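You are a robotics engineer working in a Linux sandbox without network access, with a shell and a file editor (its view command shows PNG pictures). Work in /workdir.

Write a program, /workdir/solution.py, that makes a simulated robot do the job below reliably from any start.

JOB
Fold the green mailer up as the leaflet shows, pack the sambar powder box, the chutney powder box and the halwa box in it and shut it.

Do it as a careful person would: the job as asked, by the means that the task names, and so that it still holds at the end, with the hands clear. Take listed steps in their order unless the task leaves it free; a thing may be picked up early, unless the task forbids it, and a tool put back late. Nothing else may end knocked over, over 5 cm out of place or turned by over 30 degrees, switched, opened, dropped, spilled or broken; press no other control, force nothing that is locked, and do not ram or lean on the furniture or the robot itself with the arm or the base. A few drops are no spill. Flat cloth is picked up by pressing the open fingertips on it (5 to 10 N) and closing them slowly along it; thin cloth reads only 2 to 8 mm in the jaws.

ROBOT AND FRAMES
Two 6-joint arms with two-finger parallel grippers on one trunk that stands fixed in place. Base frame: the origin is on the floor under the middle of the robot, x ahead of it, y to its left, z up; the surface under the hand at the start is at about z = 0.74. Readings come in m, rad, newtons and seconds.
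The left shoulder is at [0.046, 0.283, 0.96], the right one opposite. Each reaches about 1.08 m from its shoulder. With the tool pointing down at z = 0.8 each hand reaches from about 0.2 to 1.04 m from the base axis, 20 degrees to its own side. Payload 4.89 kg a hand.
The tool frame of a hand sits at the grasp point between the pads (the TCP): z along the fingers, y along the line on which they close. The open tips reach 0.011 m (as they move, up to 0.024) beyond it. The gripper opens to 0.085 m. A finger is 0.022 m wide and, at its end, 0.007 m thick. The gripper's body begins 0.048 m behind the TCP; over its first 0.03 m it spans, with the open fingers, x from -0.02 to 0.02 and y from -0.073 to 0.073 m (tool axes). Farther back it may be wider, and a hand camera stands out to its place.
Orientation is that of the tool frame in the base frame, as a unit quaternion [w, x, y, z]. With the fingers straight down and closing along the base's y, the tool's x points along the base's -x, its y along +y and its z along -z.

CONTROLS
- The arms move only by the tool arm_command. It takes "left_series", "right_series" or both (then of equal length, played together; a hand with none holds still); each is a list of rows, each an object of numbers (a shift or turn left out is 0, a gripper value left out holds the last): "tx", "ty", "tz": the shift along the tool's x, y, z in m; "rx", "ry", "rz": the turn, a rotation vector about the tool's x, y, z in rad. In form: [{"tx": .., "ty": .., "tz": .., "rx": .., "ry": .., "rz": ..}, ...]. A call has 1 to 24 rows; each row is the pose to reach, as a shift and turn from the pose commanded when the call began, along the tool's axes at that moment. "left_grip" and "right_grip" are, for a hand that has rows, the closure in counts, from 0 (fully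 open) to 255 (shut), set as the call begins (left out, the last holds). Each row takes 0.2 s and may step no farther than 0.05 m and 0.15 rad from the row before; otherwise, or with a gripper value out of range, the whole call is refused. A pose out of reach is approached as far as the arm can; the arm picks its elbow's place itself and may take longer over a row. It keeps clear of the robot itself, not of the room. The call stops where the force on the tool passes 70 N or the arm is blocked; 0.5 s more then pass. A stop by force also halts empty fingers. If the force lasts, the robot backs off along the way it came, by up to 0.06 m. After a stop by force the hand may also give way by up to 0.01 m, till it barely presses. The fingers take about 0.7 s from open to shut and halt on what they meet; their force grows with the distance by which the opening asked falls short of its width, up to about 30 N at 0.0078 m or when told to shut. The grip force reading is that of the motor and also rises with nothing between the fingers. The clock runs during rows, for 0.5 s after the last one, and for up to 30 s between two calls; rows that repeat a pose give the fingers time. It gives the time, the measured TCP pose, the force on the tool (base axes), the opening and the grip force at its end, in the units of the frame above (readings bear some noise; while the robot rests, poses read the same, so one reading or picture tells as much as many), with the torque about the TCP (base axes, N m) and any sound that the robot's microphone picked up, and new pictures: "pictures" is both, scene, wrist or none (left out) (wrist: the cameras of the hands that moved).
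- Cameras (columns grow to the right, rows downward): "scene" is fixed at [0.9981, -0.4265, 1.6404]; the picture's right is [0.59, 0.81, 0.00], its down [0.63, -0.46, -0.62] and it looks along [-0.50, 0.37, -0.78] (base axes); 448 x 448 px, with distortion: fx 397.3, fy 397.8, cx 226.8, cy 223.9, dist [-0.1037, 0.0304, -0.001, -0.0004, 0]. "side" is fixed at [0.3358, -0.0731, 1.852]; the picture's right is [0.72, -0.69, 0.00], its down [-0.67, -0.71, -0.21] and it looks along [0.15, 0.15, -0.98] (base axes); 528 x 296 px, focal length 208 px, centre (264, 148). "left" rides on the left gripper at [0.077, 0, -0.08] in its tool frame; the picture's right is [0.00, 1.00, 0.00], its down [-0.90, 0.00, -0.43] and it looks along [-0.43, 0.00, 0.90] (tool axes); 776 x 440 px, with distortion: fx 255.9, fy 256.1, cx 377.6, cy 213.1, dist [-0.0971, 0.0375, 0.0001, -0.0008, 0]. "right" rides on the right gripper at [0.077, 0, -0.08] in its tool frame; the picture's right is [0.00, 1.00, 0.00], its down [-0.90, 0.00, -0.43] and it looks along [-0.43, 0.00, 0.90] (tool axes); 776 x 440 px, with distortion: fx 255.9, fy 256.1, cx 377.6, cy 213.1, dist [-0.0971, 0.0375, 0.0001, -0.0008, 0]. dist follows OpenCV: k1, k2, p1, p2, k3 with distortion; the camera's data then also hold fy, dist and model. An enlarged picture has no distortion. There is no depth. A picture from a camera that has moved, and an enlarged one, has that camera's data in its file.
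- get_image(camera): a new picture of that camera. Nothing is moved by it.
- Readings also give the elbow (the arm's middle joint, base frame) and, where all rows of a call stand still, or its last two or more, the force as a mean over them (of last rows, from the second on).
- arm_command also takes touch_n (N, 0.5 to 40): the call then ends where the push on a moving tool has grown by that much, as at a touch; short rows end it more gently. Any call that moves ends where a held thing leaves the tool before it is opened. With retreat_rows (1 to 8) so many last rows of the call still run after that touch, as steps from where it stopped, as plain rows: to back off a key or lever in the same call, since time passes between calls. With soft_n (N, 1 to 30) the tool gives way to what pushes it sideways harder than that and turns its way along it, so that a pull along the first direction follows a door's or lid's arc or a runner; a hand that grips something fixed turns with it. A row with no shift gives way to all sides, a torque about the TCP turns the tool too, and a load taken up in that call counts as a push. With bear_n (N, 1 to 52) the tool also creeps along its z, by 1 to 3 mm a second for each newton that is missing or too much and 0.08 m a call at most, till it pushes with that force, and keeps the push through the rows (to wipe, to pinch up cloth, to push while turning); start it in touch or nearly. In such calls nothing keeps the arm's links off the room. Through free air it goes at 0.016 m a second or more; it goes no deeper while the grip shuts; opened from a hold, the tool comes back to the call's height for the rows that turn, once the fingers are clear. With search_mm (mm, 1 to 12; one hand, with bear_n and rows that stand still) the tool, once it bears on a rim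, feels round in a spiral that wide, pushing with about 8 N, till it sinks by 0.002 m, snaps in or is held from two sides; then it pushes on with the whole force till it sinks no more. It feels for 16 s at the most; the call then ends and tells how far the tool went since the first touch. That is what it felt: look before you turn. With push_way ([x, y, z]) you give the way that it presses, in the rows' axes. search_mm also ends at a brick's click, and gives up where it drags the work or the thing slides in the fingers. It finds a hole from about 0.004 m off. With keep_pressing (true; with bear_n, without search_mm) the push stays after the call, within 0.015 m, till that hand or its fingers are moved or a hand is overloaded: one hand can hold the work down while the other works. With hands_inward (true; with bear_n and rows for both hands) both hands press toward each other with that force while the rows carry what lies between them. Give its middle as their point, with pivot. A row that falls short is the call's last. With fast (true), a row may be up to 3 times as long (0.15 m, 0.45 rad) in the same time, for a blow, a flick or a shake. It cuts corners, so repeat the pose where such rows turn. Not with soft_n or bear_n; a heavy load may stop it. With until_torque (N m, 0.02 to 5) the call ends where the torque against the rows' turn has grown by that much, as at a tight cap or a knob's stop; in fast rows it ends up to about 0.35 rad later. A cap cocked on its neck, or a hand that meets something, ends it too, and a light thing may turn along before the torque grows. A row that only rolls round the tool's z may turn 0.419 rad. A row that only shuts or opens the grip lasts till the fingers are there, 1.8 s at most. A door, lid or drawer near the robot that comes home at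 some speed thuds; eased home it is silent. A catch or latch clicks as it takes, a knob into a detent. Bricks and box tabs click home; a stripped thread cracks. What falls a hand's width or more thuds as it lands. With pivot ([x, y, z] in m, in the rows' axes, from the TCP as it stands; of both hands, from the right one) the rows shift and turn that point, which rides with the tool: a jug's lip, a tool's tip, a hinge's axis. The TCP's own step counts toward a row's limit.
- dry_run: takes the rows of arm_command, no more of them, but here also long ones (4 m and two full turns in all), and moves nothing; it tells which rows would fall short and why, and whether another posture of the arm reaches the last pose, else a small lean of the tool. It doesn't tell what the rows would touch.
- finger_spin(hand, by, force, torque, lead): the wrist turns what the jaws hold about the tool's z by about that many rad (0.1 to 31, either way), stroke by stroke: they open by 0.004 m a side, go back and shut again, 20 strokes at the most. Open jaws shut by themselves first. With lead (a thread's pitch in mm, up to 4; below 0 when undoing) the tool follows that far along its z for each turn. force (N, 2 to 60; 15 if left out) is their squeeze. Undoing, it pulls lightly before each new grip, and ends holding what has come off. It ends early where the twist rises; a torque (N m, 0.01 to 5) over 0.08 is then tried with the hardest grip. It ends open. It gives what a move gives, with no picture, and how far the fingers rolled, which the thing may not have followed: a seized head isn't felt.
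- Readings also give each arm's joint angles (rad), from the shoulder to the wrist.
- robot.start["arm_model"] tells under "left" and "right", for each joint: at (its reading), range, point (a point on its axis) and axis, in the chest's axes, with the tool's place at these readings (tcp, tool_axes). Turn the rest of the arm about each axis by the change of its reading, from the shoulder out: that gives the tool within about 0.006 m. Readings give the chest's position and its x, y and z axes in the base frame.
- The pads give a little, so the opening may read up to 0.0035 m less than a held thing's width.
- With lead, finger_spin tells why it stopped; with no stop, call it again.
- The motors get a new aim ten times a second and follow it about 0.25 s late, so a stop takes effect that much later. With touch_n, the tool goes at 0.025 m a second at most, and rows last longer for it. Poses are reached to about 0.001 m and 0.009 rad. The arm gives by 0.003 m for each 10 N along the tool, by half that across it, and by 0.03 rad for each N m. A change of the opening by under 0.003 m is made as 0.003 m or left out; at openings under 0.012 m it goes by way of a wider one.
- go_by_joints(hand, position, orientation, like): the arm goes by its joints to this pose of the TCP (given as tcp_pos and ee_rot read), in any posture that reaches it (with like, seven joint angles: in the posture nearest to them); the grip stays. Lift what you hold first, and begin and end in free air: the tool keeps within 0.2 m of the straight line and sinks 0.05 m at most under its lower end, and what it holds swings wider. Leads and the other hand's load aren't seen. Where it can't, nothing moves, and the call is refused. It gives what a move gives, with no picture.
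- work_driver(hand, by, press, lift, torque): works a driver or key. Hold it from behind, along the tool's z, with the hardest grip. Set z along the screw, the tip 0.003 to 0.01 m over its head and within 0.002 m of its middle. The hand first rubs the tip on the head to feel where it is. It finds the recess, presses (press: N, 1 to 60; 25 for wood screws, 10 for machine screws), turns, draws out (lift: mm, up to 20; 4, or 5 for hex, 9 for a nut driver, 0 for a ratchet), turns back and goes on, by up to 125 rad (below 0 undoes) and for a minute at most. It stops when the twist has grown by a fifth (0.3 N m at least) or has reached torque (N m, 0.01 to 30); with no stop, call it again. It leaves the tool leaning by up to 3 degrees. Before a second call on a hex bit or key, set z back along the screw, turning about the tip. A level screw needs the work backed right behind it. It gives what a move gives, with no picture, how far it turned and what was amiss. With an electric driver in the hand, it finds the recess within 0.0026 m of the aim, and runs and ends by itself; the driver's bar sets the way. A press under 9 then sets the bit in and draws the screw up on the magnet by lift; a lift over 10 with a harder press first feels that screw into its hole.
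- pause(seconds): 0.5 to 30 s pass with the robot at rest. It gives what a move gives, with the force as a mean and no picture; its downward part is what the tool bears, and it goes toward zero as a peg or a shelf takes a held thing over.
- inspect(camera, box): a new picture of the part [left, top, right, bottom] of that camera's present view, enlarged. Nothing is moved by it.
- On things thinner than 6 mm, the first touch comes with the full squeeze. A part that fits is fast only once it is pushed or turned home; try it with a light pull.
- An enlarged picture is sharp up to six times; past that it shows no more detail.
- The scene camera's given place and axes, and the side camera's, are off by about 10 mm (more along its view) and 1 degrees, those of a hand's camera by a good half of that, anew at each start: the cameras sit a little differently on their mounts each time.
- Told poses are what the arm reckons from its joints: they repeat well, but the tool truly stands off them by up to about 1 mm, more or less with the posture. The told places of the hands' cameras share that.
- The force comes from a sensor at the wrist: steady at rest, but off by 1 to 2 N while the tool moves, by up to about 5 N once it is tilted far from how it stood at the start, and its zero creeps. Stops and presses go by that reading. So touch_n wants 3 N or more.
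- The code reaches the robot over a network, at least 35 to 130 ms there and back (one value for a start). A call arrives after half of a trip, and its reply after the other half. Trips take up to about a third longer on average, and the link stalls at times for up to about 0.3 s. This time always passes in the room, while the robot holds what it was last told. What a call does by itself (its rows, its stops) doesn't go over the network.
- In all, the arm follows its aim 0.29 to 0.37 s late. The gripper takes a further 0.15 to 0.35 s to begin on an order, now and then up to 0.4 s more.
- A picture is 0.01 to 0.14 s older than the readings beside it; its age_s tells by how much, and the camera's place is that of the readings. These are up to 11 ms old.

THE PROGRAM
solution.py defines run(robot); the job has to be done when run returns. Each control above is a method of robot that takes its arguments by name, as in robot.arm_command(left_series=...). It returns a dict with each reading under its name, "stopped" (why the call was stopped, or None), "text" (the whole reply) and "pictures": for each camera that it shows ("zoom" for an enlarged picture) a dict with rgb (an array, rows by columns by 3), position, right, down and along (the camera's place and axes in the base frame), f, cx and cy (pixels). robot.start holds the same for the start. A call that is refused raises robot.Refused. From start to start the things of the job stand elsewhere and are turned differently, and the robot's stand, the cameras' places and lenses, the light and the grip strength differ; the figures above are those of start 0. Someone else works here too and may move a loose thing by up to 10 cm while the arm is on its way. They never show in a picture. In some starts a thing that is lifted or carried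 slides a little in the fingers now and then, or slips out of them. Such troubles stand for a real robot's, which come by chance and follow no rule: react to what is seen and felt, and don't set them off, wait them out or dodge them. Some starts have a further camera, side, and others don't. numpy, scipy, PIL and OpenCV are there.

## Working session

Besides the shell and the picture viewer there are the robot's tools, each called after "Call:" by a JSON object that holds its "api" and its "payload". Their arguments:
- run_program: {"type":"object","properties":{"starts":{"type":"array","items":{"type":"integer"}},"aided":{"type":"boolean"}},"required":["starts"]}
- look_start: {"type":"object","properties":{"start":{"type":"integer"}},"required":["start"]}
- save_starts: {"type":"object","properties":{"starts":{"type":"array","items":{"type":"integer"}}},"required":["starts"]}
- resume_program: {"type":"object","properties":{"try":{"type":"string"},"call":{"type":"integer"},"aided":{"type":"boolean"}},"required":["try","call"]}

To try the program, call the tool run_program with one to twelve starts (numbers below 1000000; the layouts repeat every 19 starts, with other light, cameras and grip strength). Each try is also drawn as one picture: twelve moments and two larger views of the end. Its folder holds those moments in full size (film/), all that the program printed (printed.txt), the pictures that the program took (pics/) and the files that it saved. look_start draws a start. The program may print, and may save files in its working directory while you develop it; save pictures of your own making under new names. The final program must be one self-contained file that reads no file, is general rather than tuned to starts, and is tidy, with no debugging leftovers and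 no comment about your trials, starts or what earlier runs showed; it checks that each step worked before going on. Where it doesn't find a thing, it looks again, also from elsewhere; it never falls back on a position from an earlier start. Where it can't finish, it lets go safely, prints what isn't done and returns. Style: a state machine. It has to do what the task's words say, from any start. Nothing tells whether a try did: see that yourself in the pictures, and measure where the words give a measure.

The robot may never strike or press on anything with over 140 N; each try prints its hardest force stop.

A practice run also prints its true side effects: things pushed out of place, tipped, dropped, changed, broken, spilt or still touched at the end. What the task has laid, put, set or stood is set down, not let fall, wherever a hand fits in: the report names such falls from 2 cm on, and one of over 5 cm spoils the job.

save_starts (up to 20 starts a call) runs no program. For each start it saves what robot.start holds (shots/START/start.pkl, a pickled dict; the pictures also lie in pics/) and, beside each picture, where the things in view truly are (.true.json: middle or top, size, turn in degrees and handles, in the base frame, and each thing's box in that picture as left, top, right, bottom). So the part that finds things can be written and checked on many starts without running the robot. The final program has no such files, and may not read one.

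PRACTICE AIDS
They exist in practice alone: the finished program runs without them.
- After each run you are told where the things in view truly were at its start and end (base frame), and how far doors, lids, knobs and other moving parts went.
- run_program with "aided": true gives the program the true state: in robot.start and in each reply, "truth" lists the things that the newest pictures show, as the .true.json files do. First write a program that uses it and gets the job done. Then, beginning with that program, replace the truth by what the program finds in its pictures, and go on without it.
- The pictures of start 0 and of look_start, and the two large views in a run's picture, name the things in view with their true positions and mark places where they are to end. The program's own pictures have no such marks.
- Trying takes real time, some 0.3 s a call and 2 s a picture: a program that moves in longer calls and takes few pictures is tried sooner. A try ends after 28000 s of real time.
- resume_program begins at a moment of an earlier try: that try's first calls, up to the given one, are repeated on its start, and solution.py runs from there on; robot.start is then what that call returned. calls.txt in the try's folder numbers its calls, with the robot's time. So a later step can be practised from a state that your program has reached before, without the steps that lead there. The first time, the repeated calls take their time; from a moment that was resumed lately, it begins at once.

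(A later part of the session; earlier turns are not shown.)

```bash
cd /workdir; cat dev/harness.py dev/mk.sh dev/out.sh dev/show.py dev/cam.py dev/t1.py
```

```text
import glob, pickle, time, json, os
for _f in sorted(glob.glob('/workdir/src/*.py')): exec(compile(open(_f).read(),_f,'exec'))
np.set_printoptions(precision=1,suppress=True,linewidth=220)
TN={'front wall':'front','back wall':'back','lid':'lid','tuck flap':'tuck'}
TC={'front':(0,-91.8),'back':(0,92),'lid':(0,182.3),'tuck':(0,269.1)}
for _s,_k in SIDES.items():
    for a,b,c in (('front ear','front ear',(132,-90.8)),('back ear','back ear',(132,90.7)),('lid wing','wing',(120.5,183.3)),('outer wall','outer',(140,0)),('wall top','top',(174.9,0)),('inner wall','inner',(209.2,0))):
        TN[f'{_s} {a}']=f'{_s} {b}'; TC[f'{_s} {b}']=(_k*c[0],c[1])
def short(n): return ''.join(w[0] for w in n.split()).upper() if ' ' in n else n
class Spy:
    """counts calls, keeps the truth"""
    def __init__(s,robot,n0=0):
        s.r=robot; s.start=robot.start; s.Refused=robot.Refused; s.n=n0; s.T={}; s.ang={}; s.take(robot.start); s.t0=time.time()
    def take(s,r):
        s.last=r
        if r.get('truth'):
            s.T={t['name']:t for t in r['truth']}
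            s.fresh={TN[t['name'][13:]]:t['now'] for t in r['truth'] if 'now' in t}
            s.ang.update(s.fresh)
    def __getattr__(s,k):
        f=getattr(s.r,k)
        def g(**kw):
            r=f(**kw); s.n+=1; s.take(r)
            if r.get('stopped') and 'touch_n' not in kw: print('  !! call',s.n,r['stopped'][:260])
            for l in r.get('text','').split('\n'):
                if 'sound' in l or 'click' in l or 'thud' in l or 'heard' in l: print('  ~~ call',s.n,l[:200])
            return r
        return g
    def frame(s):
        m=s.T['green mailer']; A=[(0,0)]; B=[m['centre'][:2]]
        for n,t in s.T.items():
            if 'now' not in t: continue
            k=TN[n[13:]]; ch=[]; c=k
            while c!='base': ch.append(c); c=PANELS[c][0]
            if all(c in s.fresh for c in ch):
                A.append(on_panel(s.fresh,k,*TC[k],1.5)[0][:2]/1000); B.append(t['centre'][:2])
        A=np.array(A);B=np.array(B)
        if len(A)<3: return Frame(*m['centre'][:2],m['yaw'])
        a=A-A.mean(0);b=B-B.mean(0)
        th=np.degrees(np.arctan2((a[:,0]*b[:,1]-a[:,1]*b[:,0]).sum(),(a*b).sum()))
        return Frame(*(B.mean(0)-turn('z',th)[:2,:2]@A.mean(0)),th)
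    def log(s,tag='',fr=None,keys=None):
        if not s.T or 'green mailer' not in s.T: print(f'[{s.n}]',tag); return
        f=s.frame(); fr=fr or f; r=s.last
        F=' '.join(f"{h[0].upper()}{fr.axes.T@np.array(r[h+'_contact_force'])}" for h in HANDS if h+'_contact_force' in r)
        an=' '.join(f'{short(k)}={v:.0f}' for k,v in sorted(s.fresh.items()) if abs(v)>=0.7 and (keys is None or any(q in k for q in keys)))
        m=s.T['green mailer']
        print(f'[{s.n}] {tag} | {F} | d{fr.from_base(f.origin)[:2]} {wrap(f.yaw-fr.yaw):.1f} t{m["tilt"]} | {an}')
#!/bin/bash
cat > /workdir/solution.py <<EOT
exec(open('/workdir/dev/harness.py').read())
$(cat /workdir/dev/$1.py)
EOT
#!/bin/bash
d=$(ls -d /workdir/runs/* | tail -1); echo $d; cut -c1-${2:-230} $d/printed.txt | head -${1:-100}
import sys,glob,os
from PIL import Image
run=sorted(glob.glob('/workdir/runs/*'))[-1] if len(sys.argv)<2 or sys.argv[1]=='-' else glob.glob(f'/workdir/runs/{sys.argv[1]}*')[0]
pat=sys.argv[2] if len(sys.argv)>2 else 'zoom'
fs=[f for f in sorted(glob.glob(run+'/pics/*.png')) if any(p in os.path.basename(f) for p in pat.split(',')) and not os.path.basename(f).startswith('000')]
if len(sys.argv)>3: fs=eval('fs['+sys.argv[3]+']')
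H=int(os.environ.get('H',380))
ims=[Image.open(f) for f in fs]; ims=[i.resize((i.width*H//i.height,H)) for i in ims]
W=1560; x=y=0; pos=[]
for i in ims:
    if x+i.width>W: x=0;y+=H
    pos.append((x,y)); x+=i.width
m=Image.new('RGB',(W if y else x,y+H))
for i,p in zip(ims,pos): m.paste(i,p)
m.save('/tmp/a.png'); print([os.path.basename(f)[:-4] for f in fs])
import numpy as np, json, cv2
from PIL import Image
def load(path):
    path=path.replace('.png','')
    c=json.load(open(path+'.json')); c['rgb']=np.array(Image.open(path+'.png').convert('RGB'))
    for k in ('position','right','down','along','dist'):
        if k in c: c[k]=np.array(c[k],float)
    return c
def project(c,P):
    d=np.asarray(P,float)-c['position']
    z=d@c['along']; z=np.where(z>1e-3,z,np.nan)
    x=d@c['right']/z; y=d@c['down']/z
    if 'dist' in c:
        k1,k2,p1,p2,k3=c['dist']; r2=x*x+y*y
        g=1+k1*r2+k2*r2*r2+k3*r2**3
        x,y=x*g+2*p1*x*y+p2*(r2+2*x*x),y*g+p1*(r2+2*y*y)+2*p2*x*y
    return np.stack([c['f']*x+c['cx'],c.get('fy',c['f'])*y+c['cy']],-1)
def rectify(c,P):
    uv=np.nan_to_num(project(c,P),nan=-10).astype(np.float32)
    return cv2.remap(c['rgb'],uv[...,0]-0.5,uv[...,1]-0.5,cv2.INTER_LINEAR)
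def other(h): return 'left' if h=='right' else 'right'
def press(arms,fr,hand,point,axes,gap,force,bias=(0,0,0)):
    low=tip_depth(axes,np.array([0,0,1.]),gap)
    p=np.array([point[0],point[1],CARD+low])
    arms.go(hand,[fr.pose(p+(0,0,60),axes,tip(gap)),fr.pose(p+(0,0,6),axes,tip(gap))],gap)
    arms.go(hand,[fr.pose(p+(0,0,-4),axes,tip(gap))],touch_n=4)
    d=axes[:,2]; F=np.array([0,0,-force])+bias
    arms.shift(hand,fr.axes@((F@d)*d/2.6+(F-(F@d)*d)/2.0)/1000)
def look(R,box=(100,120,370,390),cam='scene'): R.inspect(camera=cam,box=list(box))
def run(robot):
    R=Spy(robot); arms=Arms(R)
    fr=R.frame()
    # slide
    A=attitude(-90)
    arms.move({'left':[fr.pose((0,0,120),A)],'right':[(np.array([0.45,-0.35,1.0]),DOWN)]},{'right':0})
    press(arms,fr,'left',(0,0),A,OPEN,14); R.log('pressed',fr)
    goal=Frame(0.5,0.02,-90)
    p,ax=arms.aim['left']; rel=(fr.from_base(p),fr.axes.T@ax)
    arms.go('left',[(goal.to_base(rel[0]),goal.axes@rel[1])],step=0.02); R.log('slid',goal)
    arms.shift('left',[0,0,0.1]); R.log('up',goal)
    for c in (30,60,90,120,150,180,210,230,245):
        arms.grip('right',OPEN*(1-c/255)); print(c,arms.gap('right'))
    fr=R.frame()
    press(arms,fr,'left',(-20,42),attitude(90,25,90),OPEN,25,(0,-4,0)); R.log('hold',fr)
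    A=attitude(-90); E=tip(0,-11)
    arms.go('right',[fr.pose((25,-129,60),A,E),fr.pose((25,-129,0.2),A,E)],0)
    def edge(a): return on_panel({'front':a},'front',25,-LID_Y,0.2)[0]
    arms.go('right',[fr.pose(edge(0)+(0,8,0),A,E)]); R.log('edge',fr)
    arms.go('right',[fr.pose(edge(a)+(0,8.5-a/30,-a/30),A,E) for a in range(5,66,5)]); R.log('arc',fr)
    arms.go('right',[fr.pose(edge(40)+(0,-6,8),A,E),fr.pose((25,-128,40),A,E),fr.pose((60,-128,12),A,E)]); R.log('released',fr)
    def face(a):
        if a<90: p=on_panel({'front':a},'front',60,-LID_Y)[0]; return p+(0,2,-(22-a/10))
        return on_panel({'front':a},'front',60,-110)[0]+(0,2,0)
    arms.go('right',[fr.pose(face(a),A,E) for a in range(30,125,7)]+[fr.pose(face(125),A,E)]); R.log('over',fr)
    arms.go('right',[fr.pose(face(a),A,E) for a in range(115,50,-15)]+[fr.pose((60,-115,45),A,E),fr.pose((60,-115,150),A,E)]); R.log('free',fr)
    arms.shift('left',[0,0,0.12]); R.log('done',fr)
    fr=R.frame()
    arms.go('left',[fr.pose((-200,-20,150),attitude(180,30,180))],50)
    press(arms,fr,'left',(-158,-20),attitude(180,30,180),50,22); R.log('hold',fr)
    E=tip(0,11)
    arms.go('right',[fr.pose((0,100,150),A,E),fr.pose((-55,304,100),A,E),fr.pose((-55,304,0.2),A,E)],0); R.log('at tuck',fr)
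    def shape(a):
        k=min(a/17,1.0); return {'back':a,'lid':11*k,'tuck':4*k}
    def edge(a): return on_panel(shape(a),'tuck',-55,END_Y,0.2)[0]
    def radial(a): 
        v=edge(a)-(-55,HALF_WIDTH,1.5); return v/np.linalg.norm(v)
    arms.go('right',[fr.pose(edge(0)-4*radial(0),A,E)]); R.log('edge',fr)
    for aa in ((1,2,4,6),(8,11,14,17),(22,27,32,37),(42,47,52,57)):
        arms.go('right',[fr.pose(edge(a)-4*radial(a),A,E) for a in aa]); R.log(f'arc {aa[-1]}',fr)
    look(R,(60,40,440,420))
    arms.shift('right',[0.06,0,0]);arms.shift('right',[0.06,0,-0.03]); R.log('rel',fr)
    print(time.time()-R.t0)
```

```bash
cd /workdir; ls runs/*/pics | head -80; cat shots/9/pics/000_scene.true.json | head -c 3500
```

```text
runs/002_start6/pics:
000_left.json
000_left.png
000_right.json
000_right.png
000_scene.json
000_scene.png
000_side.json
000_side.png
001_zoom.json
001_zoom.png
002_zoom.json
002_zoom.png
003_zoom.json
003_zoom.png
004_zoom.json
004_zoom.png
005_zoom.json
005_zoom.png
006_zoom.json
006_zoom.png
008_right.json
008_right.png
009_zoom.json
009_zoom.png

runs/003_start6/pics:
000_left.json
000_left.png
000_right.json
000_right.png
000_scene.json
000_scene.png
000_side.json
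000_side.png
002_right.json
002_right.png
003_zoom.json
003_zoom.png
004_zoom.json
004_zoom.png
005_zoom.json
005_zoom.png
006_zoom.json
006_zoom.png
010_left.json
010_left.png
011_zoom.json
011_zoom.png
012_zoom.json
012_zoom.png
013_zoom.json
013_zoom.png
014_zoom.json
014_zoom.png
015_zoom.json
015_zoom.png

runs/004_start9/pics:
000_left.json
000_left.png
000_right.json
000_right.png
000_scene.json
000_scene.png
000_side.json
000_side.png
004_zoom.json
004_zoom.png
006_zoom.json
006_zoom.png
010_zoom.json
010_zoom.png

runs/005_start9/pics:
000_left.json
000_left.png
000_right.json
000_right.png
000_scene.json
{"time_s": 0.0, "things": [{"name": "green mailer", "centre": [0.572, 0.027, 0.741], "size": [0.216, 0.121, 0.003], "yaw": -99.0, "tilt": 0, "foot_top_z": [0.74, 0.743], "box": [180, 226, 251, 290]}, {"name": "sambar powder box", "centre": [0.634, 0.425, 0.75], "size": [0.09, 0.052, 0.02], "yaw": 13.0, "tilt": 0, "foot_top_z": [0.74, 0.76], "box": [167, 166, 200, 186]}, {"name": "green mailer inside", "top": [0.576, 0.027, 0.743], "size": [0.172, 0.094], "yaw": -99.0}, {"name": "chutney powder box", "centre": [0.406, 0.319, 0.75], "size": [0.075, 0.05, 0.02], "yaw": -33.0, "tilt": 0, "foot_top_z": [0.74, 0.76], "box": [102, 199, 134, 216]}, {"name": "halwa box", "centre": [0.499, -0.309, 0.75], "size": [0.085, 0.05, 0.02], "yaw": -58.0, "tilt": 0, "foot_top_z": [0.74, 0.76], "box": [217, 349, 274, 399]}, {"name": "green mailer right outer wall", "centre": [0.55, -0.111, 0.741], "moves": "turns", "axis": [-0.99, 0.16, 0.0], "pivot": [0.555, -0.08, 0.741], "now": -0.0, "shut_open": [90.0, 0.0], "box": [196, 280, 259, 311]}, {"name": "green mailer left inner wall", "centre": [0.605, 0.234, 0.741], "handles": [[0.609, 0.257, 0.741]], "moves": "turns", "axis": [0.99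, -0.16, 0.0], "pivot": [0.6, 0.203, 0.741], "now": 0.0, "shut_open": [90.0, 0.0], "box": [174, 202, 218, 218]}, {"name": "green mailer right wall top", "centre": [0.545, -0.145, 0.741], "moves": "turns", "axis": [-0.99, 0.16, 0.0], "pivot": [0.545, -0.142, 0.741], "now": 0.0, "shut_open": [90.0, 0.0], "box": [203, 300, 258, 312]}, {"name": "green mailer right inner wall", "centre": [0.539, -0.179, 0.741], "handles": [[0.535, -0.202, 0.741]], "moves": "turns", "axis": [-0.99, 0.16, 0.0], "pivot": [0.544, -0.149, 0.741], "now": 0.0, "shut_open": [90.0, 0.0], "box": [204, 302, 267, 336]}, {"name": "green mailer right front ear", "centre": [0.462, -0.089, 0.741], "handles": [[0.462, -0.111, 0.741]], "moves": "turns", "axis": [-0.99, 0.16, 0.0], "pivot": [0.464, -0.062, 0.741], "now": -0.0, "shut_open": [90.0, 0.0], "box": [167, 288, 199, 311]}, {"name": "green mailer right back ear", "centre": [0.641, -0.117, 0.741], "handles": [[0.634, -0.138, 0.741]], "moves": "turns", "axis": [-0.99, 0.16, 0.0], "pivot": [0.647, -0.091, 0.741], "now": 0.0, "shut_open": [90.0, 0.0], "box": [251, 274, 280, 297]}, {"name": "green mailer left wall top", "centre": [0.6, 0.2, 0.741], "moves": "turns", "axis": [0.99, -0.16, 0.0], "pivot": [0.599, 0.196, 0.741], "now": 0.0, "shut_open": [90.0, 0.0], "box": [177, 213, 219, 220]}, {"name": "green mailer front wall", "centre": [0.482, 0.042, 0.741], "moves": "turns", "axis": [0.16, 0.99, 0.0], "pivot": [0.512, 0.037, 0.741], "now": 0.0, "shut_open": [90.0, 0.0], "box": [156, 233, 195, 294]}, {"name": "green mailer back wall", "centre": [0.663, 0.013, 0.741], "moves": "turns", "axis": [-0.16, -0.99, 0.0], "pivot": [0.632, 0.018, 0.741], "now": -0.0, "shut_open": [90.0, 0.0], "box": [226, 224, 277, 280]}, {"name": "green mailer left outer wall", "centre":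 [0.594, 0.165, 0.741], "moves": "turns", "axis": [0.99, -0.16, 0.0], "pivot": [0.589, 0.134, 0.741], "now": -0.0, "shut_open": [90.0, 0.0], "box": [175, 214, 226, 233]}, {"name": "green mailer left front ear", "centre": [0.503, 0.172, 0.741], "handles": [[0.511, 0.192, 0.741]], "moves": "turns", "axis": [0.99, -0.16, 0.0], "pivot": [0.497, 0.145, 0.741], "now": -0.0, "shut_open": [90.0, 0.0], "box": [156, 222, 179, 237]}]}
```

View /workdir/runs/010_start9/film.png

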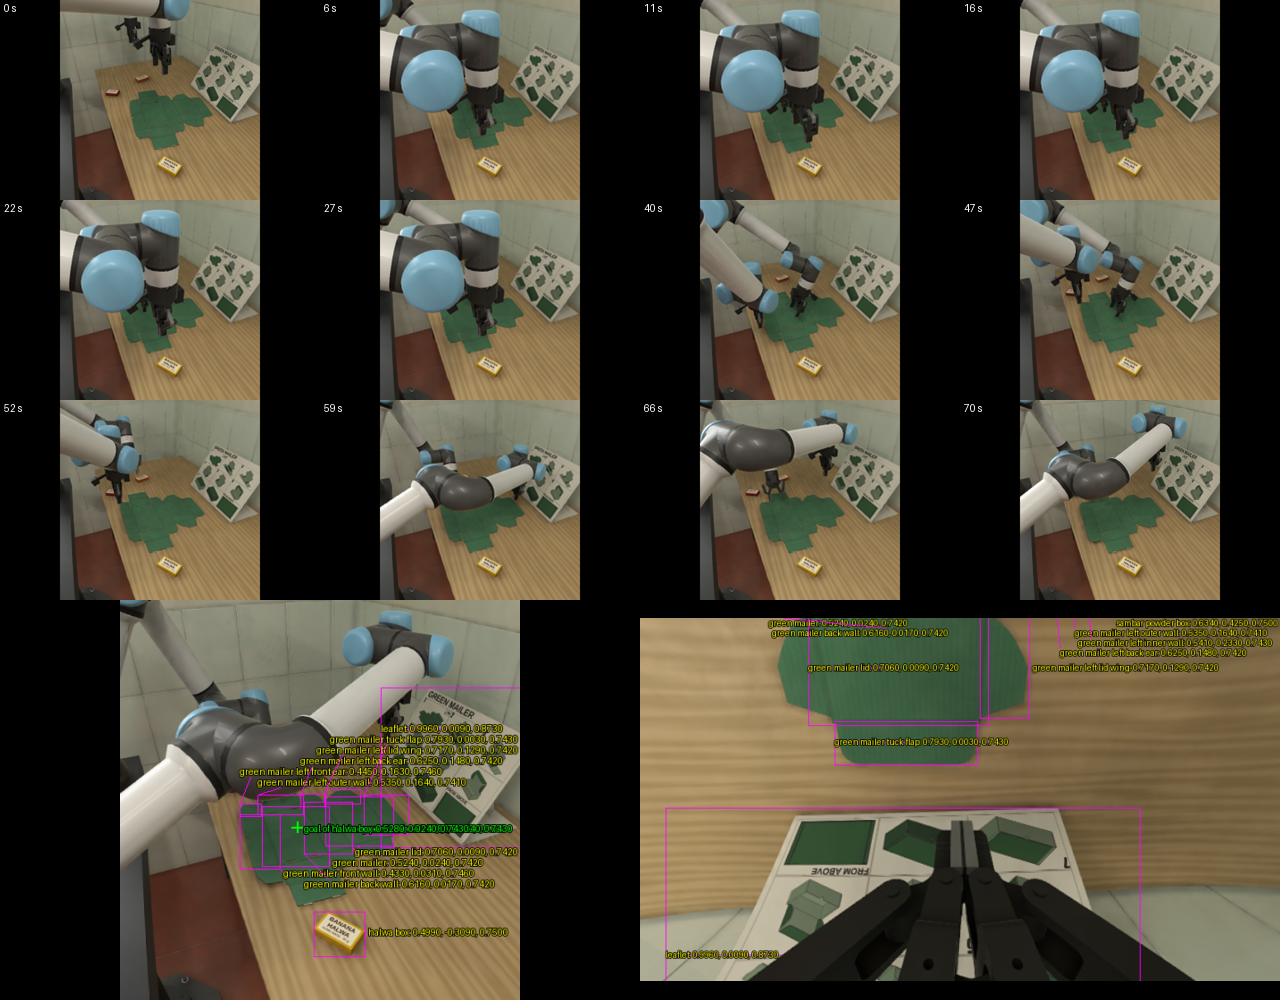

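```bash
cd /workdir; H=500 python dev/show.py 003 zoom "0:4"
```

```text
['003_zoom', '004_zoom', '005_zoom', '006_zoom']
```

View /tmp/a.png

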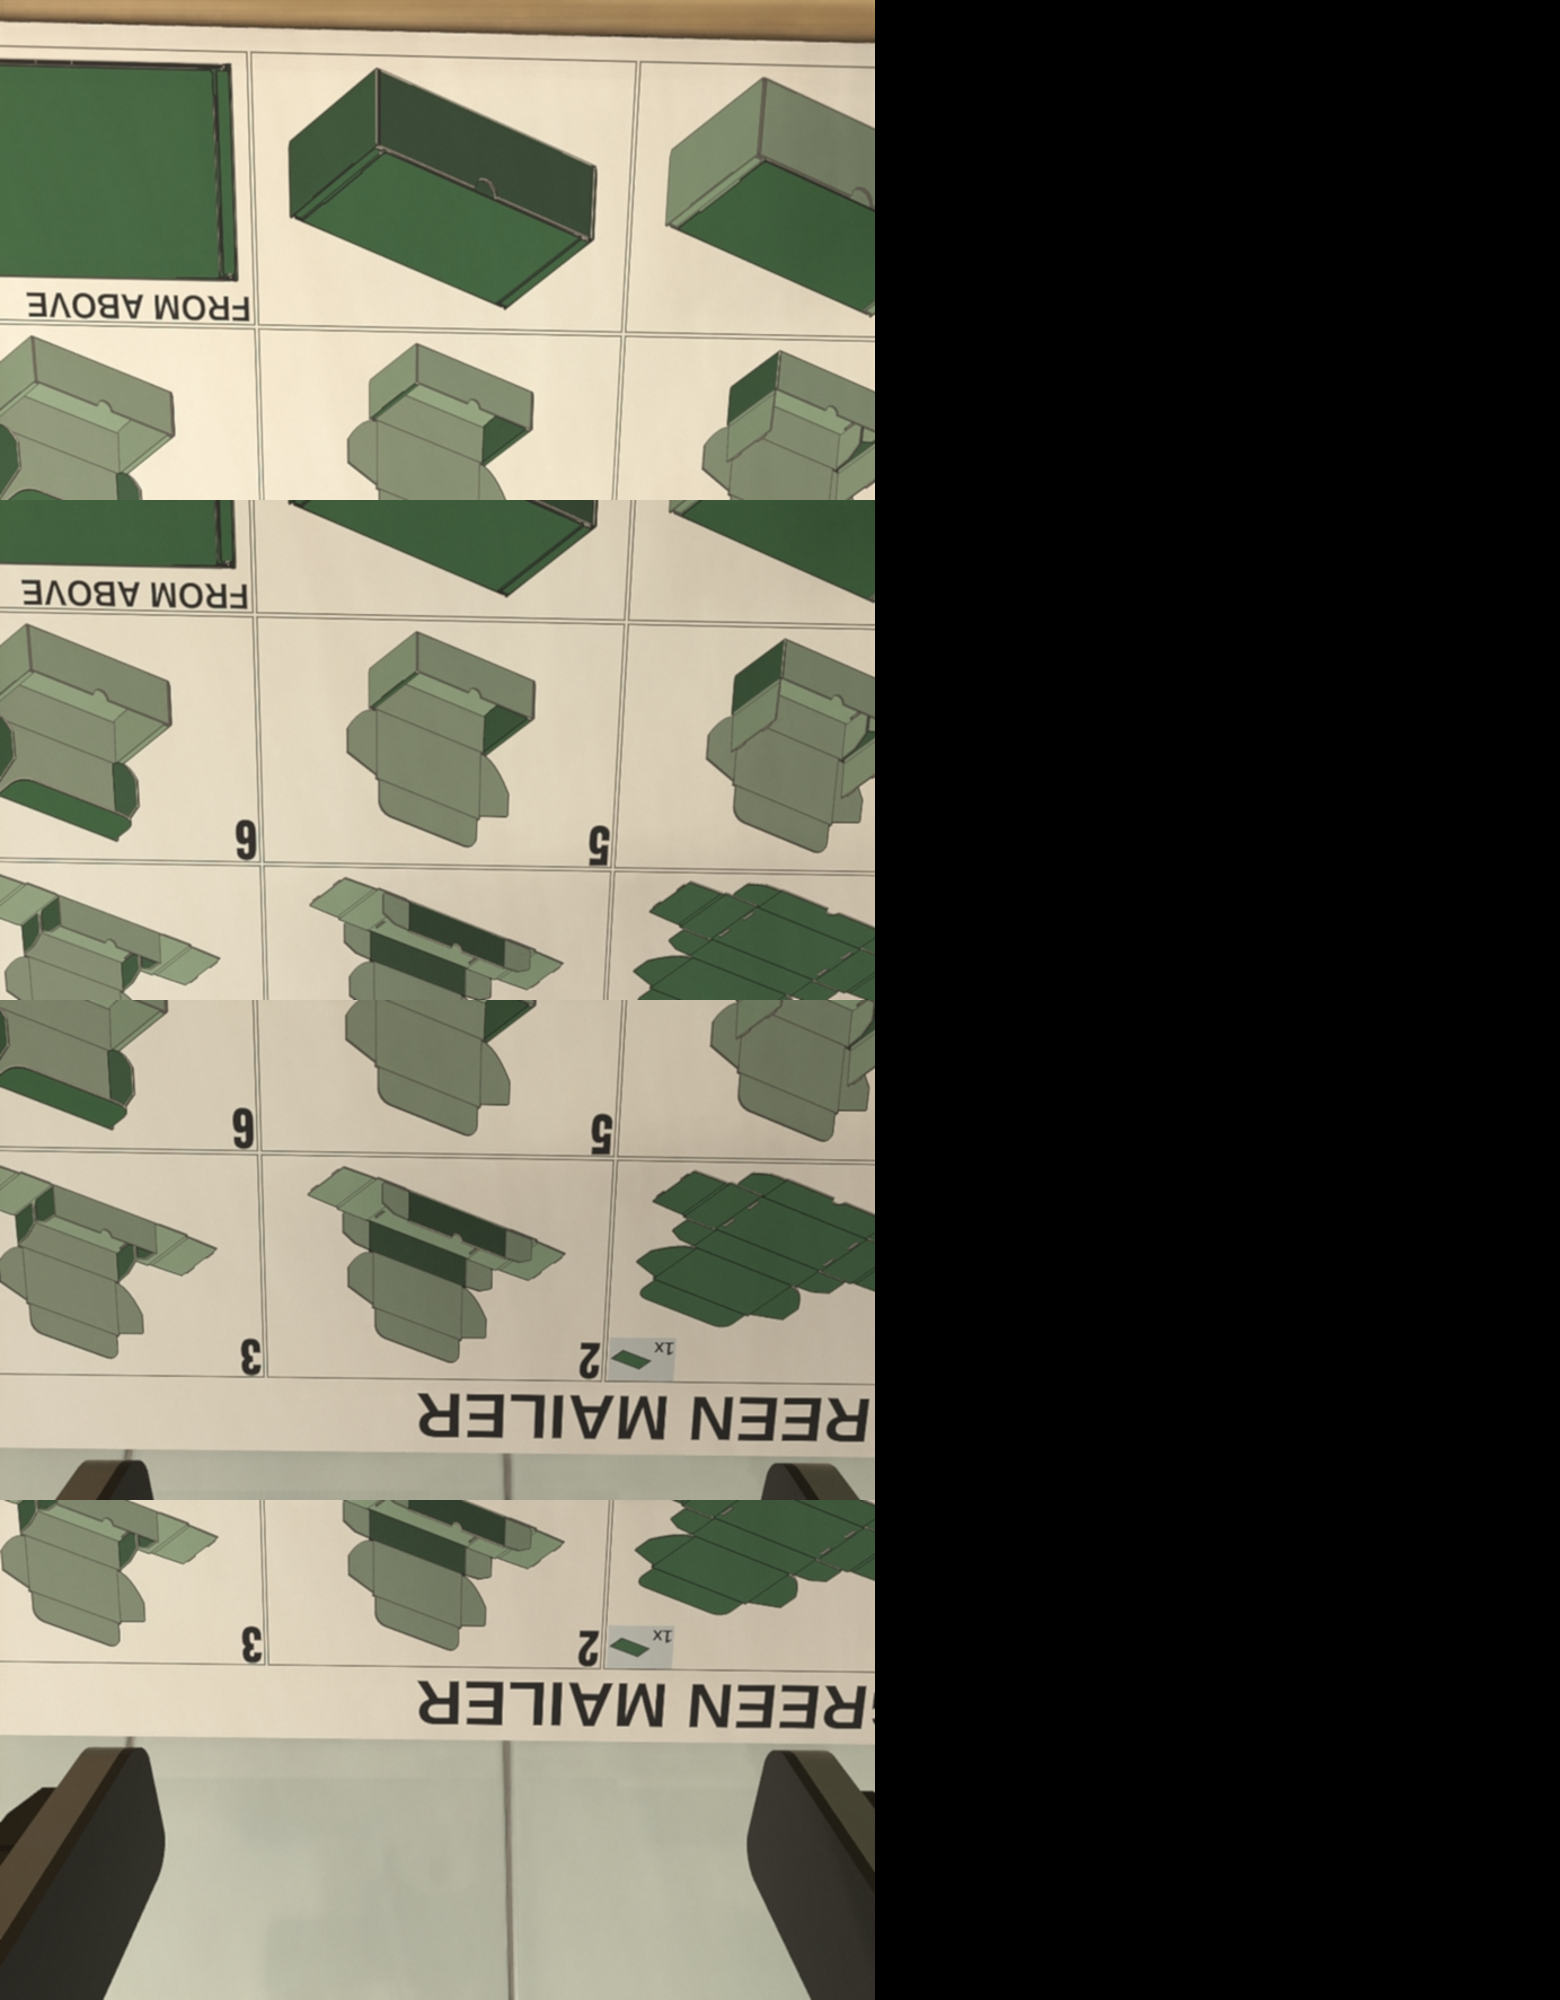

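```bash
cd /workdir; for r in 008 009 010; do echo == $r; cut -c1-200 runs/${r}_start9/printed.txt | head -48; done
```

```text
== 008
 left t 9.5 p [0.6191 0.0399 0.7569] err [ 3.7504 -0.3282 10.5   ] rerr [-0.001  -0.0125  0.0001] F [ 1.6 -1.7 25.2] gap 0.0858 None
[-128.    0.] tip [  25.9 -129.2    0. ] F [0.  0.  0.1] L [ 1.5  2.  24.9] -0.0 M 0.002 [([0.572, 0.027, 0.741], -99.0, 0)] 
[-115.    0.] tip [  26.6 -121.2   -0.1] F [  2.3 -15.    3.3] L [ 1.1  5.4 22.9] -0.0 M -0.194 [([0.574, 0.027, 0.741], -99.0, 0)] 
55 tip [ 26.  -93.6  51.2] F [ 2.9 -8.1  4.9] L [ 0.8  9.5 21.9] 53.0 M 0.174 [([0.576, 0.026, 0.741], -98.0, 0)] 
[-104   51] tip [  26.1 -104.1   51.4] F [-0.5  0.2 -0.1] L [ 1.   8.7 22.6] 22.3 M -0.038 [([0.576, 0.026, 0.741], -98.0, 0)] 
[-125   45] tip [  25.6 -125.3   45.2] F [-0.1  0.2  0. ] L [ 1.   8.5 22.5] 22.3 M -0.04 [([0.576, 0.026, 0.741], -98.0, 0)] 
[-125   20] tip [  25.4 -125.5   20.2] F [-0.3 -0.1 -0.1] L [ 0.8  8.1 22.6] 22.3 M 0.06 [([0.576, 0.026, 0.741], -98.0, 0)] 
[-110   20] tip [  25.7 -115.1   20.8] F [ -0.5 -12.9   4.7] L [ 1.3  9.3 21.7] 23.2 M 0.055 [([0.576, 0.026, 0.741], -98.0, 0)] 
[-105   26] tip [  25.7 -111.2   28.1] F [  0.7 -17.2   7.8] L [ 1.   9.4 21.7] 30.6 M 0.096 [([0.576, 0.026, 0.741], -98.0, 0)] 
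[-100   32] tip [  25.7 -104.8   34. ] F [ -0.1 -12.5   6.6] L [ 0.9  9.6 21.9] 41.3 M 0.244 [([0.576, 0.026, 0.741], -98.0, 0)] 
[-90  40] tip [ 25.2 -93.4  41.5] F [-0.3 -8.5  4.6] L [ 1.1  8.9 22.3] 55.3 M 0.321 [([0.576, 0.026, 0.741], -98.0, 0)] 
[-80  46] tip [ 25.4 -82.2  46.8] F [-0.9 -5.7  2.5] L [ 0.8  8.7 22.8] 67.0 M 0.35 [([0.576, 0.026, 0.741], -98.0, 0)] 
[-70  50] tip [ 25.5 -71.8  50.2] F [-1.5 -4.4  1.9] L [ 0.8  8.3 22.7] 77.2 M 0.282 [([0.576, 0.026, 0.741], -98.0, 0)] 
[-62  50] tip [ 25.6 -63.6  50.2] F [ 0.2 -4.   1.5] L [ 1.   8.3 23. ] 85.0 M 0.32 [([0.576, 0.026, 0.741], -98.0, 0)] 
[-66  50] tip [ 25.7 -67.3  49.7] F [-0.9 -2.4 -1. ] L [ 0.9  8.1 22.5] 81.3 M 0.171 [([0.576, 0.026, 0.742], -98.0, 0)] 
[-70  50] tip [ 26.  -71.1  49.7] F [-0.3 -1.8 -0.8] L [ 1.   8.2 22.6] 77.9 M 0.079 [([0.576, 0.026, 0.742], -98.0, 0)] 
[-75  50] tip [ 26.1 -75.7  49.5] F [ 0.1 -1.6 -1.4] L [ 0.8  8.1 22.6] 73.5 M 0.107 [([0.576, 0.026, 0.742], -98.0, 0)] 
[-80  50] tip [ 26.  -80.5  49.5] F [-0.5 -1.6 -1. ] L [ 1.   7.9 22.8] 68.9 M 0.137 [([0.575, 0.026, 0.742], -98.0, 0)] 
[-85  50] tip [ 26.1 -85.8  49.8] F [ 0.1 -1.4 -0.9] L [ 0.9  7.9 22.5] 63.8 M 0.063 [([0.575, 0.026, 0.742], -98.0, 0)] 
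[-95  50] tip [ 25.9 -95.9  50.3] F [-0.5  0.3 -0.1] L [ 0.9  7.9 22.5] 41.8 M -0.058 [([0.575, 0.026, 0.741], -98.0, 0)] 
0 tip [ 26.  -96.1  50.1] F [-0.3  0.2  0. ] L [ 0.9  6.8 22.9] 41.8 M -0.028 [([0.575, 0.026, 0.741], -98.0, 0)] 
[-70  50] tip [ 25.5 -71.   50.2] F [-0.6  0.  -0.2] L [ 0.8  7.1 23.3] 41.8 M 0.011 [([0.575, 0.026, 0.741], -98.0, 0)] 
[-62  50] tip [ 25.5 -62.4  50.5] F [-0.2 -0.1  0.3] L [ 1.1  7.  23.3] 41.8 M 0.023 [([0.575, 0.026, 0.741], -98.0, 0)] 
[-52  50] tip [ 25.8 -53.   49.9] F [-0.3 -0.1 -0.4] L [ 1.2  7.  23.2] 41.8 M 0.051 [([0.575, 0.026, 0.741], -98.0, 0)] 
[-45  50] tip [ 25.5 -45.4  50.4] F [-0.5 -0.3  0.1] L [ 1.   6.6 23.3] 41.8 M 0.053 [([0.575, 0.026, 0.741], -98.0, 0)] 
0 tip [ 25.7 -45.5  50.3] F [-0.3 -0.4  0.3] L [ 1.1  6.2 23.4] 41.8 M 0.089 [([0.575, 0.026, 0.741], -98.0, 0)] 
[-50  50] tip [ 25.8 -50.1  50.1] F [-0.3  0.4  0.3] L [ 1.2  5.9 23.5] 41.8 M -0.081 [([0.575, 0.026, 0.741], -98.0, 0)] 
[-55  50] tip [ 25.6 -55.8  50.5] F [-0.5  0.3  0.4] L [ 1.1  5.8 23.6] 41.8 M -0.065 [([0.575, 0.026, 0.741], -98.0, 0)] 
[-60  50] tip [ 25.6 -60.7  50. ] F [-0.3  0.4 -0.1] L [ 1.3  5.7 23.5] 41.8 M -0.057 [([0.575, 0.026, 0.741], -98.0, 0)] 
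[-70  50] tip [ 25.8 -70.1  50.4] F [-0.2  0.5  0. ] L [ 1.   5.7 23.4] 41.8 M -0.089 [([0.575, 0.026, 0.741], -98.0, 0)] 
0 tip [ 25.8 -70.   50.4] F [-0.3  0.2  0.2] L [ 1.   5.  23.5] 41.8 M -0.034 [([0.575, 0.026, 0.741], -98.0, 0)] 
[-45  50] tip [ 25.8 -45.4  50. ] F [-0.5  0.1  0.1] L [ 1.1  4.6 24. ] 41.8 M -0.012 [([0.575, 0.026, 0.741], -98.0, 0)] 
[-38  45] tip [ 25.6 -38.6  45.1] F [-0.4  0.   0.1] L [ 1.1  4.6 23.8] 41.8 M 0.001 [([0.575, 0.026, 0.741], -98.0, 0)] 
[-30  40] tip [ 25.4 -30.7  40.3] F [-0.7  0.4  0.4] L [ 1.3  4.7 24. ] 41.8 M -0.069 [([0.575, 0.026, 0.741], -98.0, 0)] 
[-22  35] tip [ 25.7 -22.4  35.2] F [ 0.  -0.1  0.5] L [ 1.   4.4 23.9] 41.8 M 0.052 [([0.575, 0.026, 0.741], -98.0, 0)] 
[-18  28] tip [ 25.8 -18.2  28. ] F [-0.3  0.1  0.3] L [ 1.2  4.6 23.9] 41.8 M 0.026 [([0.574, 0.026, 0.741], -98.0, 0)] 
[-22  35] tip [ 25.7 -22.9  34.8] F [-0.6  0.3  0.4] L [ 1.1  4.9 23.6] 41.8 M -0.044 [([0.574, 0.026, 0.741], -98.0, 0)] 
[-30  40] tip [ 26.  -30.4  40.3] F [-0.3  0.1  0.5] L [ 0.9  5.  23.4] 41.8 M 0.006 [([0.574, 0.026, 0.741], -98.0, 0)] 
[-45  50] tip [ 26.1 -45.   50.4] F [-0.5 -0.1  0.4] L [ 1.4  4.7 23.4] 41.8 M 0.02 [([0.574, 0.026, 0.741], -98.0, 0)] 
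[-60  50] tip [ 25.6 -60.7  50.3] F [-0.4  0.4  0.7] L [ 1.1  4.7 23.5] 41.8 M -0.102 [([0.574, 0.026, 0.741], -98.0, 0)] 
0 tip [ 25.5 -60.6  50.5] F [-0.4  0.   0.4] L [ 1.1  4.1 24. ] 41.7 M -0.006 [([0.574, 0.026, 0.741], -98.0, 0)] 
120.60030555725098
== 009
[-120   55] tip [  59.8 -120.1   55.3] F [-0.4  0.1 -0.2] 41.8 [([0.575, 0.026, 0.741], -98.0, 0)] 
[-120   25] tip [  59.8 -119.7   25. ] F [-0.2  0.1  0.4] 41.8 [([0.575, 0.026, 0.741], -98.0, 0)] 
85 tip [ 60.2 -66.1  48.9] F [-0.4 -3.1 -0.5] 85.1 [([0.575, 0.026, 0.742], -98.0, 1)] 
35 tip [  60.  -100.4   27.7] F [ 0.  -0.9  0.5] 51.4 [([0.575, 0.026, 0.741], -98.0, 0)] 
85 tip [ 60.  -66.4  49.3] F [-1.4 -3.1 -0.9] 85.1 [([0.575, 0.026, 0.742], -98.0, 0)] 
0 tip [ 60.4 -66.2  49.3] F [-0.6 -3.  -0.7] 85.4 [([0.575, 0.026, 0.742], -98.0, 0)] 
35 tip [  59.6 -100.5   27.7] F [-0.3 -0.   0.3] 51.2 [([0.575, 0.026, 0.741], -98.0, 0)] 
105 tip [ 59.9 -50.8  47.8] F [ 0.2 -4.5  0.2] 103.1 [([0.575, 0.026, 0.742], -98.0, 0)] 
95 tip [ 60.1 -57.8  48.9] F [-1.7 -2.2 -0.3] 94.5 [([0.575, 0.026, 0.742], -98.0, 0)] 
85 tip [ 60.  -65.7  49. ] F [-0.7 -1.  -0.4] 86.3 [([0.575, 0.026, 0.742], -98.0, 0)] 
75 tip [ 60.3 -73.8  47.2] F [-0.1 -1.1  0.7] 78.5 [([0.575, 0.026, 0.741], -98.0, 0)] 
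65 tip [ 59.6 -82.3  44.4] F [-0.8 -0.4 -0.3] 70.8 [([0.575, 0.026, 0.741], -98.0, 0)] 
40 tip [ 60.  -98.   31.5] F [-0.3  0.3  0.5] 54.4 [([0.575, 0.026, 0.741], -98.0, 0)] 
125 tip [ 59.8 -35.3  42. ] F [-1.6 -3.8  1.6] 122.8 [([0.575, 0.026, 0.741], -98.0, 0)] 
115 tip [ 60.1 -42.4  45.7] F [-1.  -2.1  0.7] 113.5 [([0.575, 0.026, 0.741], -98.0, 0)] 
105 tip [ 60.1 -49.6  48.1] F [ 0.3 -1.8  1.2] 104.4 [([0.575, 0.026, 0.741], -98.0, 0)] 
95 tip [ 59.7 -58.1  49.3] F [-0.4 -1.6 -0.3] 94.4 [([0.575, 0.026, 0.741], -98.0, 0)] 
85 tip [ 59.8 -66.4  48.9] F [-0.7 -0.6  0.8] 85.8 [([0.575, 0.026, 0.741], -98.0, 0)] 
75 tip [ 60.3 -74.8  47. ] F [-0.2 -0.   0.2] 78.0 [([0.575, 0.026, 0.741], -98.0, 0)] 
55 tip [ 60.2 -89.6  39.8] F [-0.3  0.5  0.4] 63.6 [([0.575, 0.026, 0.741], -98.0, 0)] 
145 tip [ 59.9 -23.9  32.6] F [ 0.6 -7.8  7.9] 139.9 [([0.575, 0.026, 0.741], -98.0, 0)] 
115 tip [ 60.6 -42.   45.4] F [ 0.4 -1.4  0.6] 113.9 [([0.575, 0.026, 0.741], -98.0, 0)] 
100 tip [ 59.5 -54.6  49. ] F [-1.3 -1.2  0.3] 98.5 [([0.575, 0.026, 0.741], -98.0, 0)] 
65 tip [ 60.1 -82.   44. ] F [-0.4  0.5  0.3] 71.1 [([0.575, 0.026, 0.741], -98.0, 0)] 
155 tip [ 59.9 -26.5  26. ] F [  2.8 -12.5  16. ] 144.4 [([0.575, 0.026, 0.741], -98.0, 0)] 
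165 tip [ 60.  -23.6  21.8] F [  2.9 -12.5  21.1] 151.2 [([0.575, 0.026, 0.741], -98.0, 0)] 
172 tip [ 59.8 -20.5  15.7] F [ 1.2 -7.6 17.9] 160.5 [([0.575, 0.026, 0.741], -98.0, 0)] 
130 tip [ 60.1 -34.4  34. ] F [-1.3 -1.1  1.5] 129.6 [([0.575, 0.026, 0.741], -98.0, 0)] 
110 tip [ 60.4 -45.7  46.5] F [-0.3 -0.7  0. ] 109.5 [([0.575, 0.026, 0.741], -98.0, 0)] 
70 tip [ 60.  -78.4  45.6] F [-0.4  0.4  0.6] 84.5 [([0.575, 0.026, 0.741], -98.0, 0)] 
0 tip [ 60.  -78.3  45.7] F [-0.4  0.1  0.4] 84.4 [([0.574, 0.026, 0.741], -98.0, 0)] 
99.88502931594849
== 010
[4] pressed | L[-1.2 -3.2 12.1] R[-0.1 -0.  -0.3] | d[0.1 0.1] -0.0 t0 | 
[5] slid | L[-0.1  3.3  9.1] R[-0.2  0.3 -0.1] | d[-4.7 22.1] -5.3 t0 | 
  !! call 6 stopped in row 3 (left hand): the held thing left the tool; the commanded pose is now the measured one
[6] up | L[ 0.2 -1.1 -0.6] R[-0.3  0.2 -0.4] | d[-4.7 21.4] -5.2 t0 | 
30 75.2
60 65.10000000000001
90 55.300000000000004
120 45.1
150 35.3
180 25.2
210 15.0
230 8.0
245 3.8
[19] hold | L[ 1.  -4.8 26.9] R[-0.2  0.2  0.3] | d[0.1 0.1] 0.0 t0 | 
[21] edge | L[ 2.2  2.4 24.1] R[  1.8 -10.8   0.6] | d[0.5 3.6] 0.6 t0 | 
[22] arc | L[ 0.9  6.7 22.4] R[-0.4 -0.1 -0.1] | d[0.4 5.6] 0.9 t0 | front=9 LO=1 RO=1
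[23] released | L[ 1.1  6.4 22.7] R[-0.6  0.4  0.2] | d[0.4 5.6] 0.9 t0 | front=9 LO=1 RO=1
[24] over | L[ 1.1  5.9 22.6] R[-0.2 -0.1  0.3] | d[0.5 5.2] 0.9 t0 | front=9 LO=1 RO=1
[25] free | L[ 0.8  5.7 22.6] R[-0.   0.1 -0.1] | d[0.6 5. ] 0.9 t0 | front=9 LO=1 RO=1
[26] done | L[2.8 0.6 1.7] R[-0.4 -0.1 -0.1] | d[0.6 4.1] 1.0 t0 | front=9
[30] hold | L[ 4.3 -2.6 24.9] R[-0.4 -0.2  0.3] | d[-0.   0.1] -0.0 t0 | front=9 LT=1
[31] at tuck | L[ 2.9 -0.6 23.8] R[-0.2  0.2  0. ] | d[-0.   0.1] -0.0 t0 | front=9 LT=1
[32] edge | L[ 1.9 -1.8 24. ] R[ 2.5 10.5  0.4] | d[-0.2 -0.9] -0.2 t0 | front=9 LT=1
[33] arc 6 | L[ 1.6 -1.8 23.8] R[2.2 7.3 0.5] | d[-0.2 -1.1] -0.3 t0 | back=4 front=9 LT=1 lid=6 tuck=2
[34] arc 17 | L[ 1.6 -1.5 23.6] R[0.8 5.4 1.3] | d[-0.4 -1.1] -0.2 t0 | back=14 front=9 LT=1 lid=15 tuck=6
[35] arc 37 | L[ 1.5 -1.6 23.8] R[-0.3 -0.1  0.1] | d[-0.1 -1.1] -0.3 t0 | front=9 LT=2
[36] arc 57 | L[ 1.6 -0.9 23.2] R[-0.3  0.8  0.3] | d[-0.1 -1.1] -0.3 t0 | front=9 LT=2 RW=1
[39] rel | L[ 1.3 -2.1 23.8] R[-0.1 -0.5  0.7] | d[-0.2 -1.1] -0.3 t0 | front=9 LT=2
67.99802947044373
```

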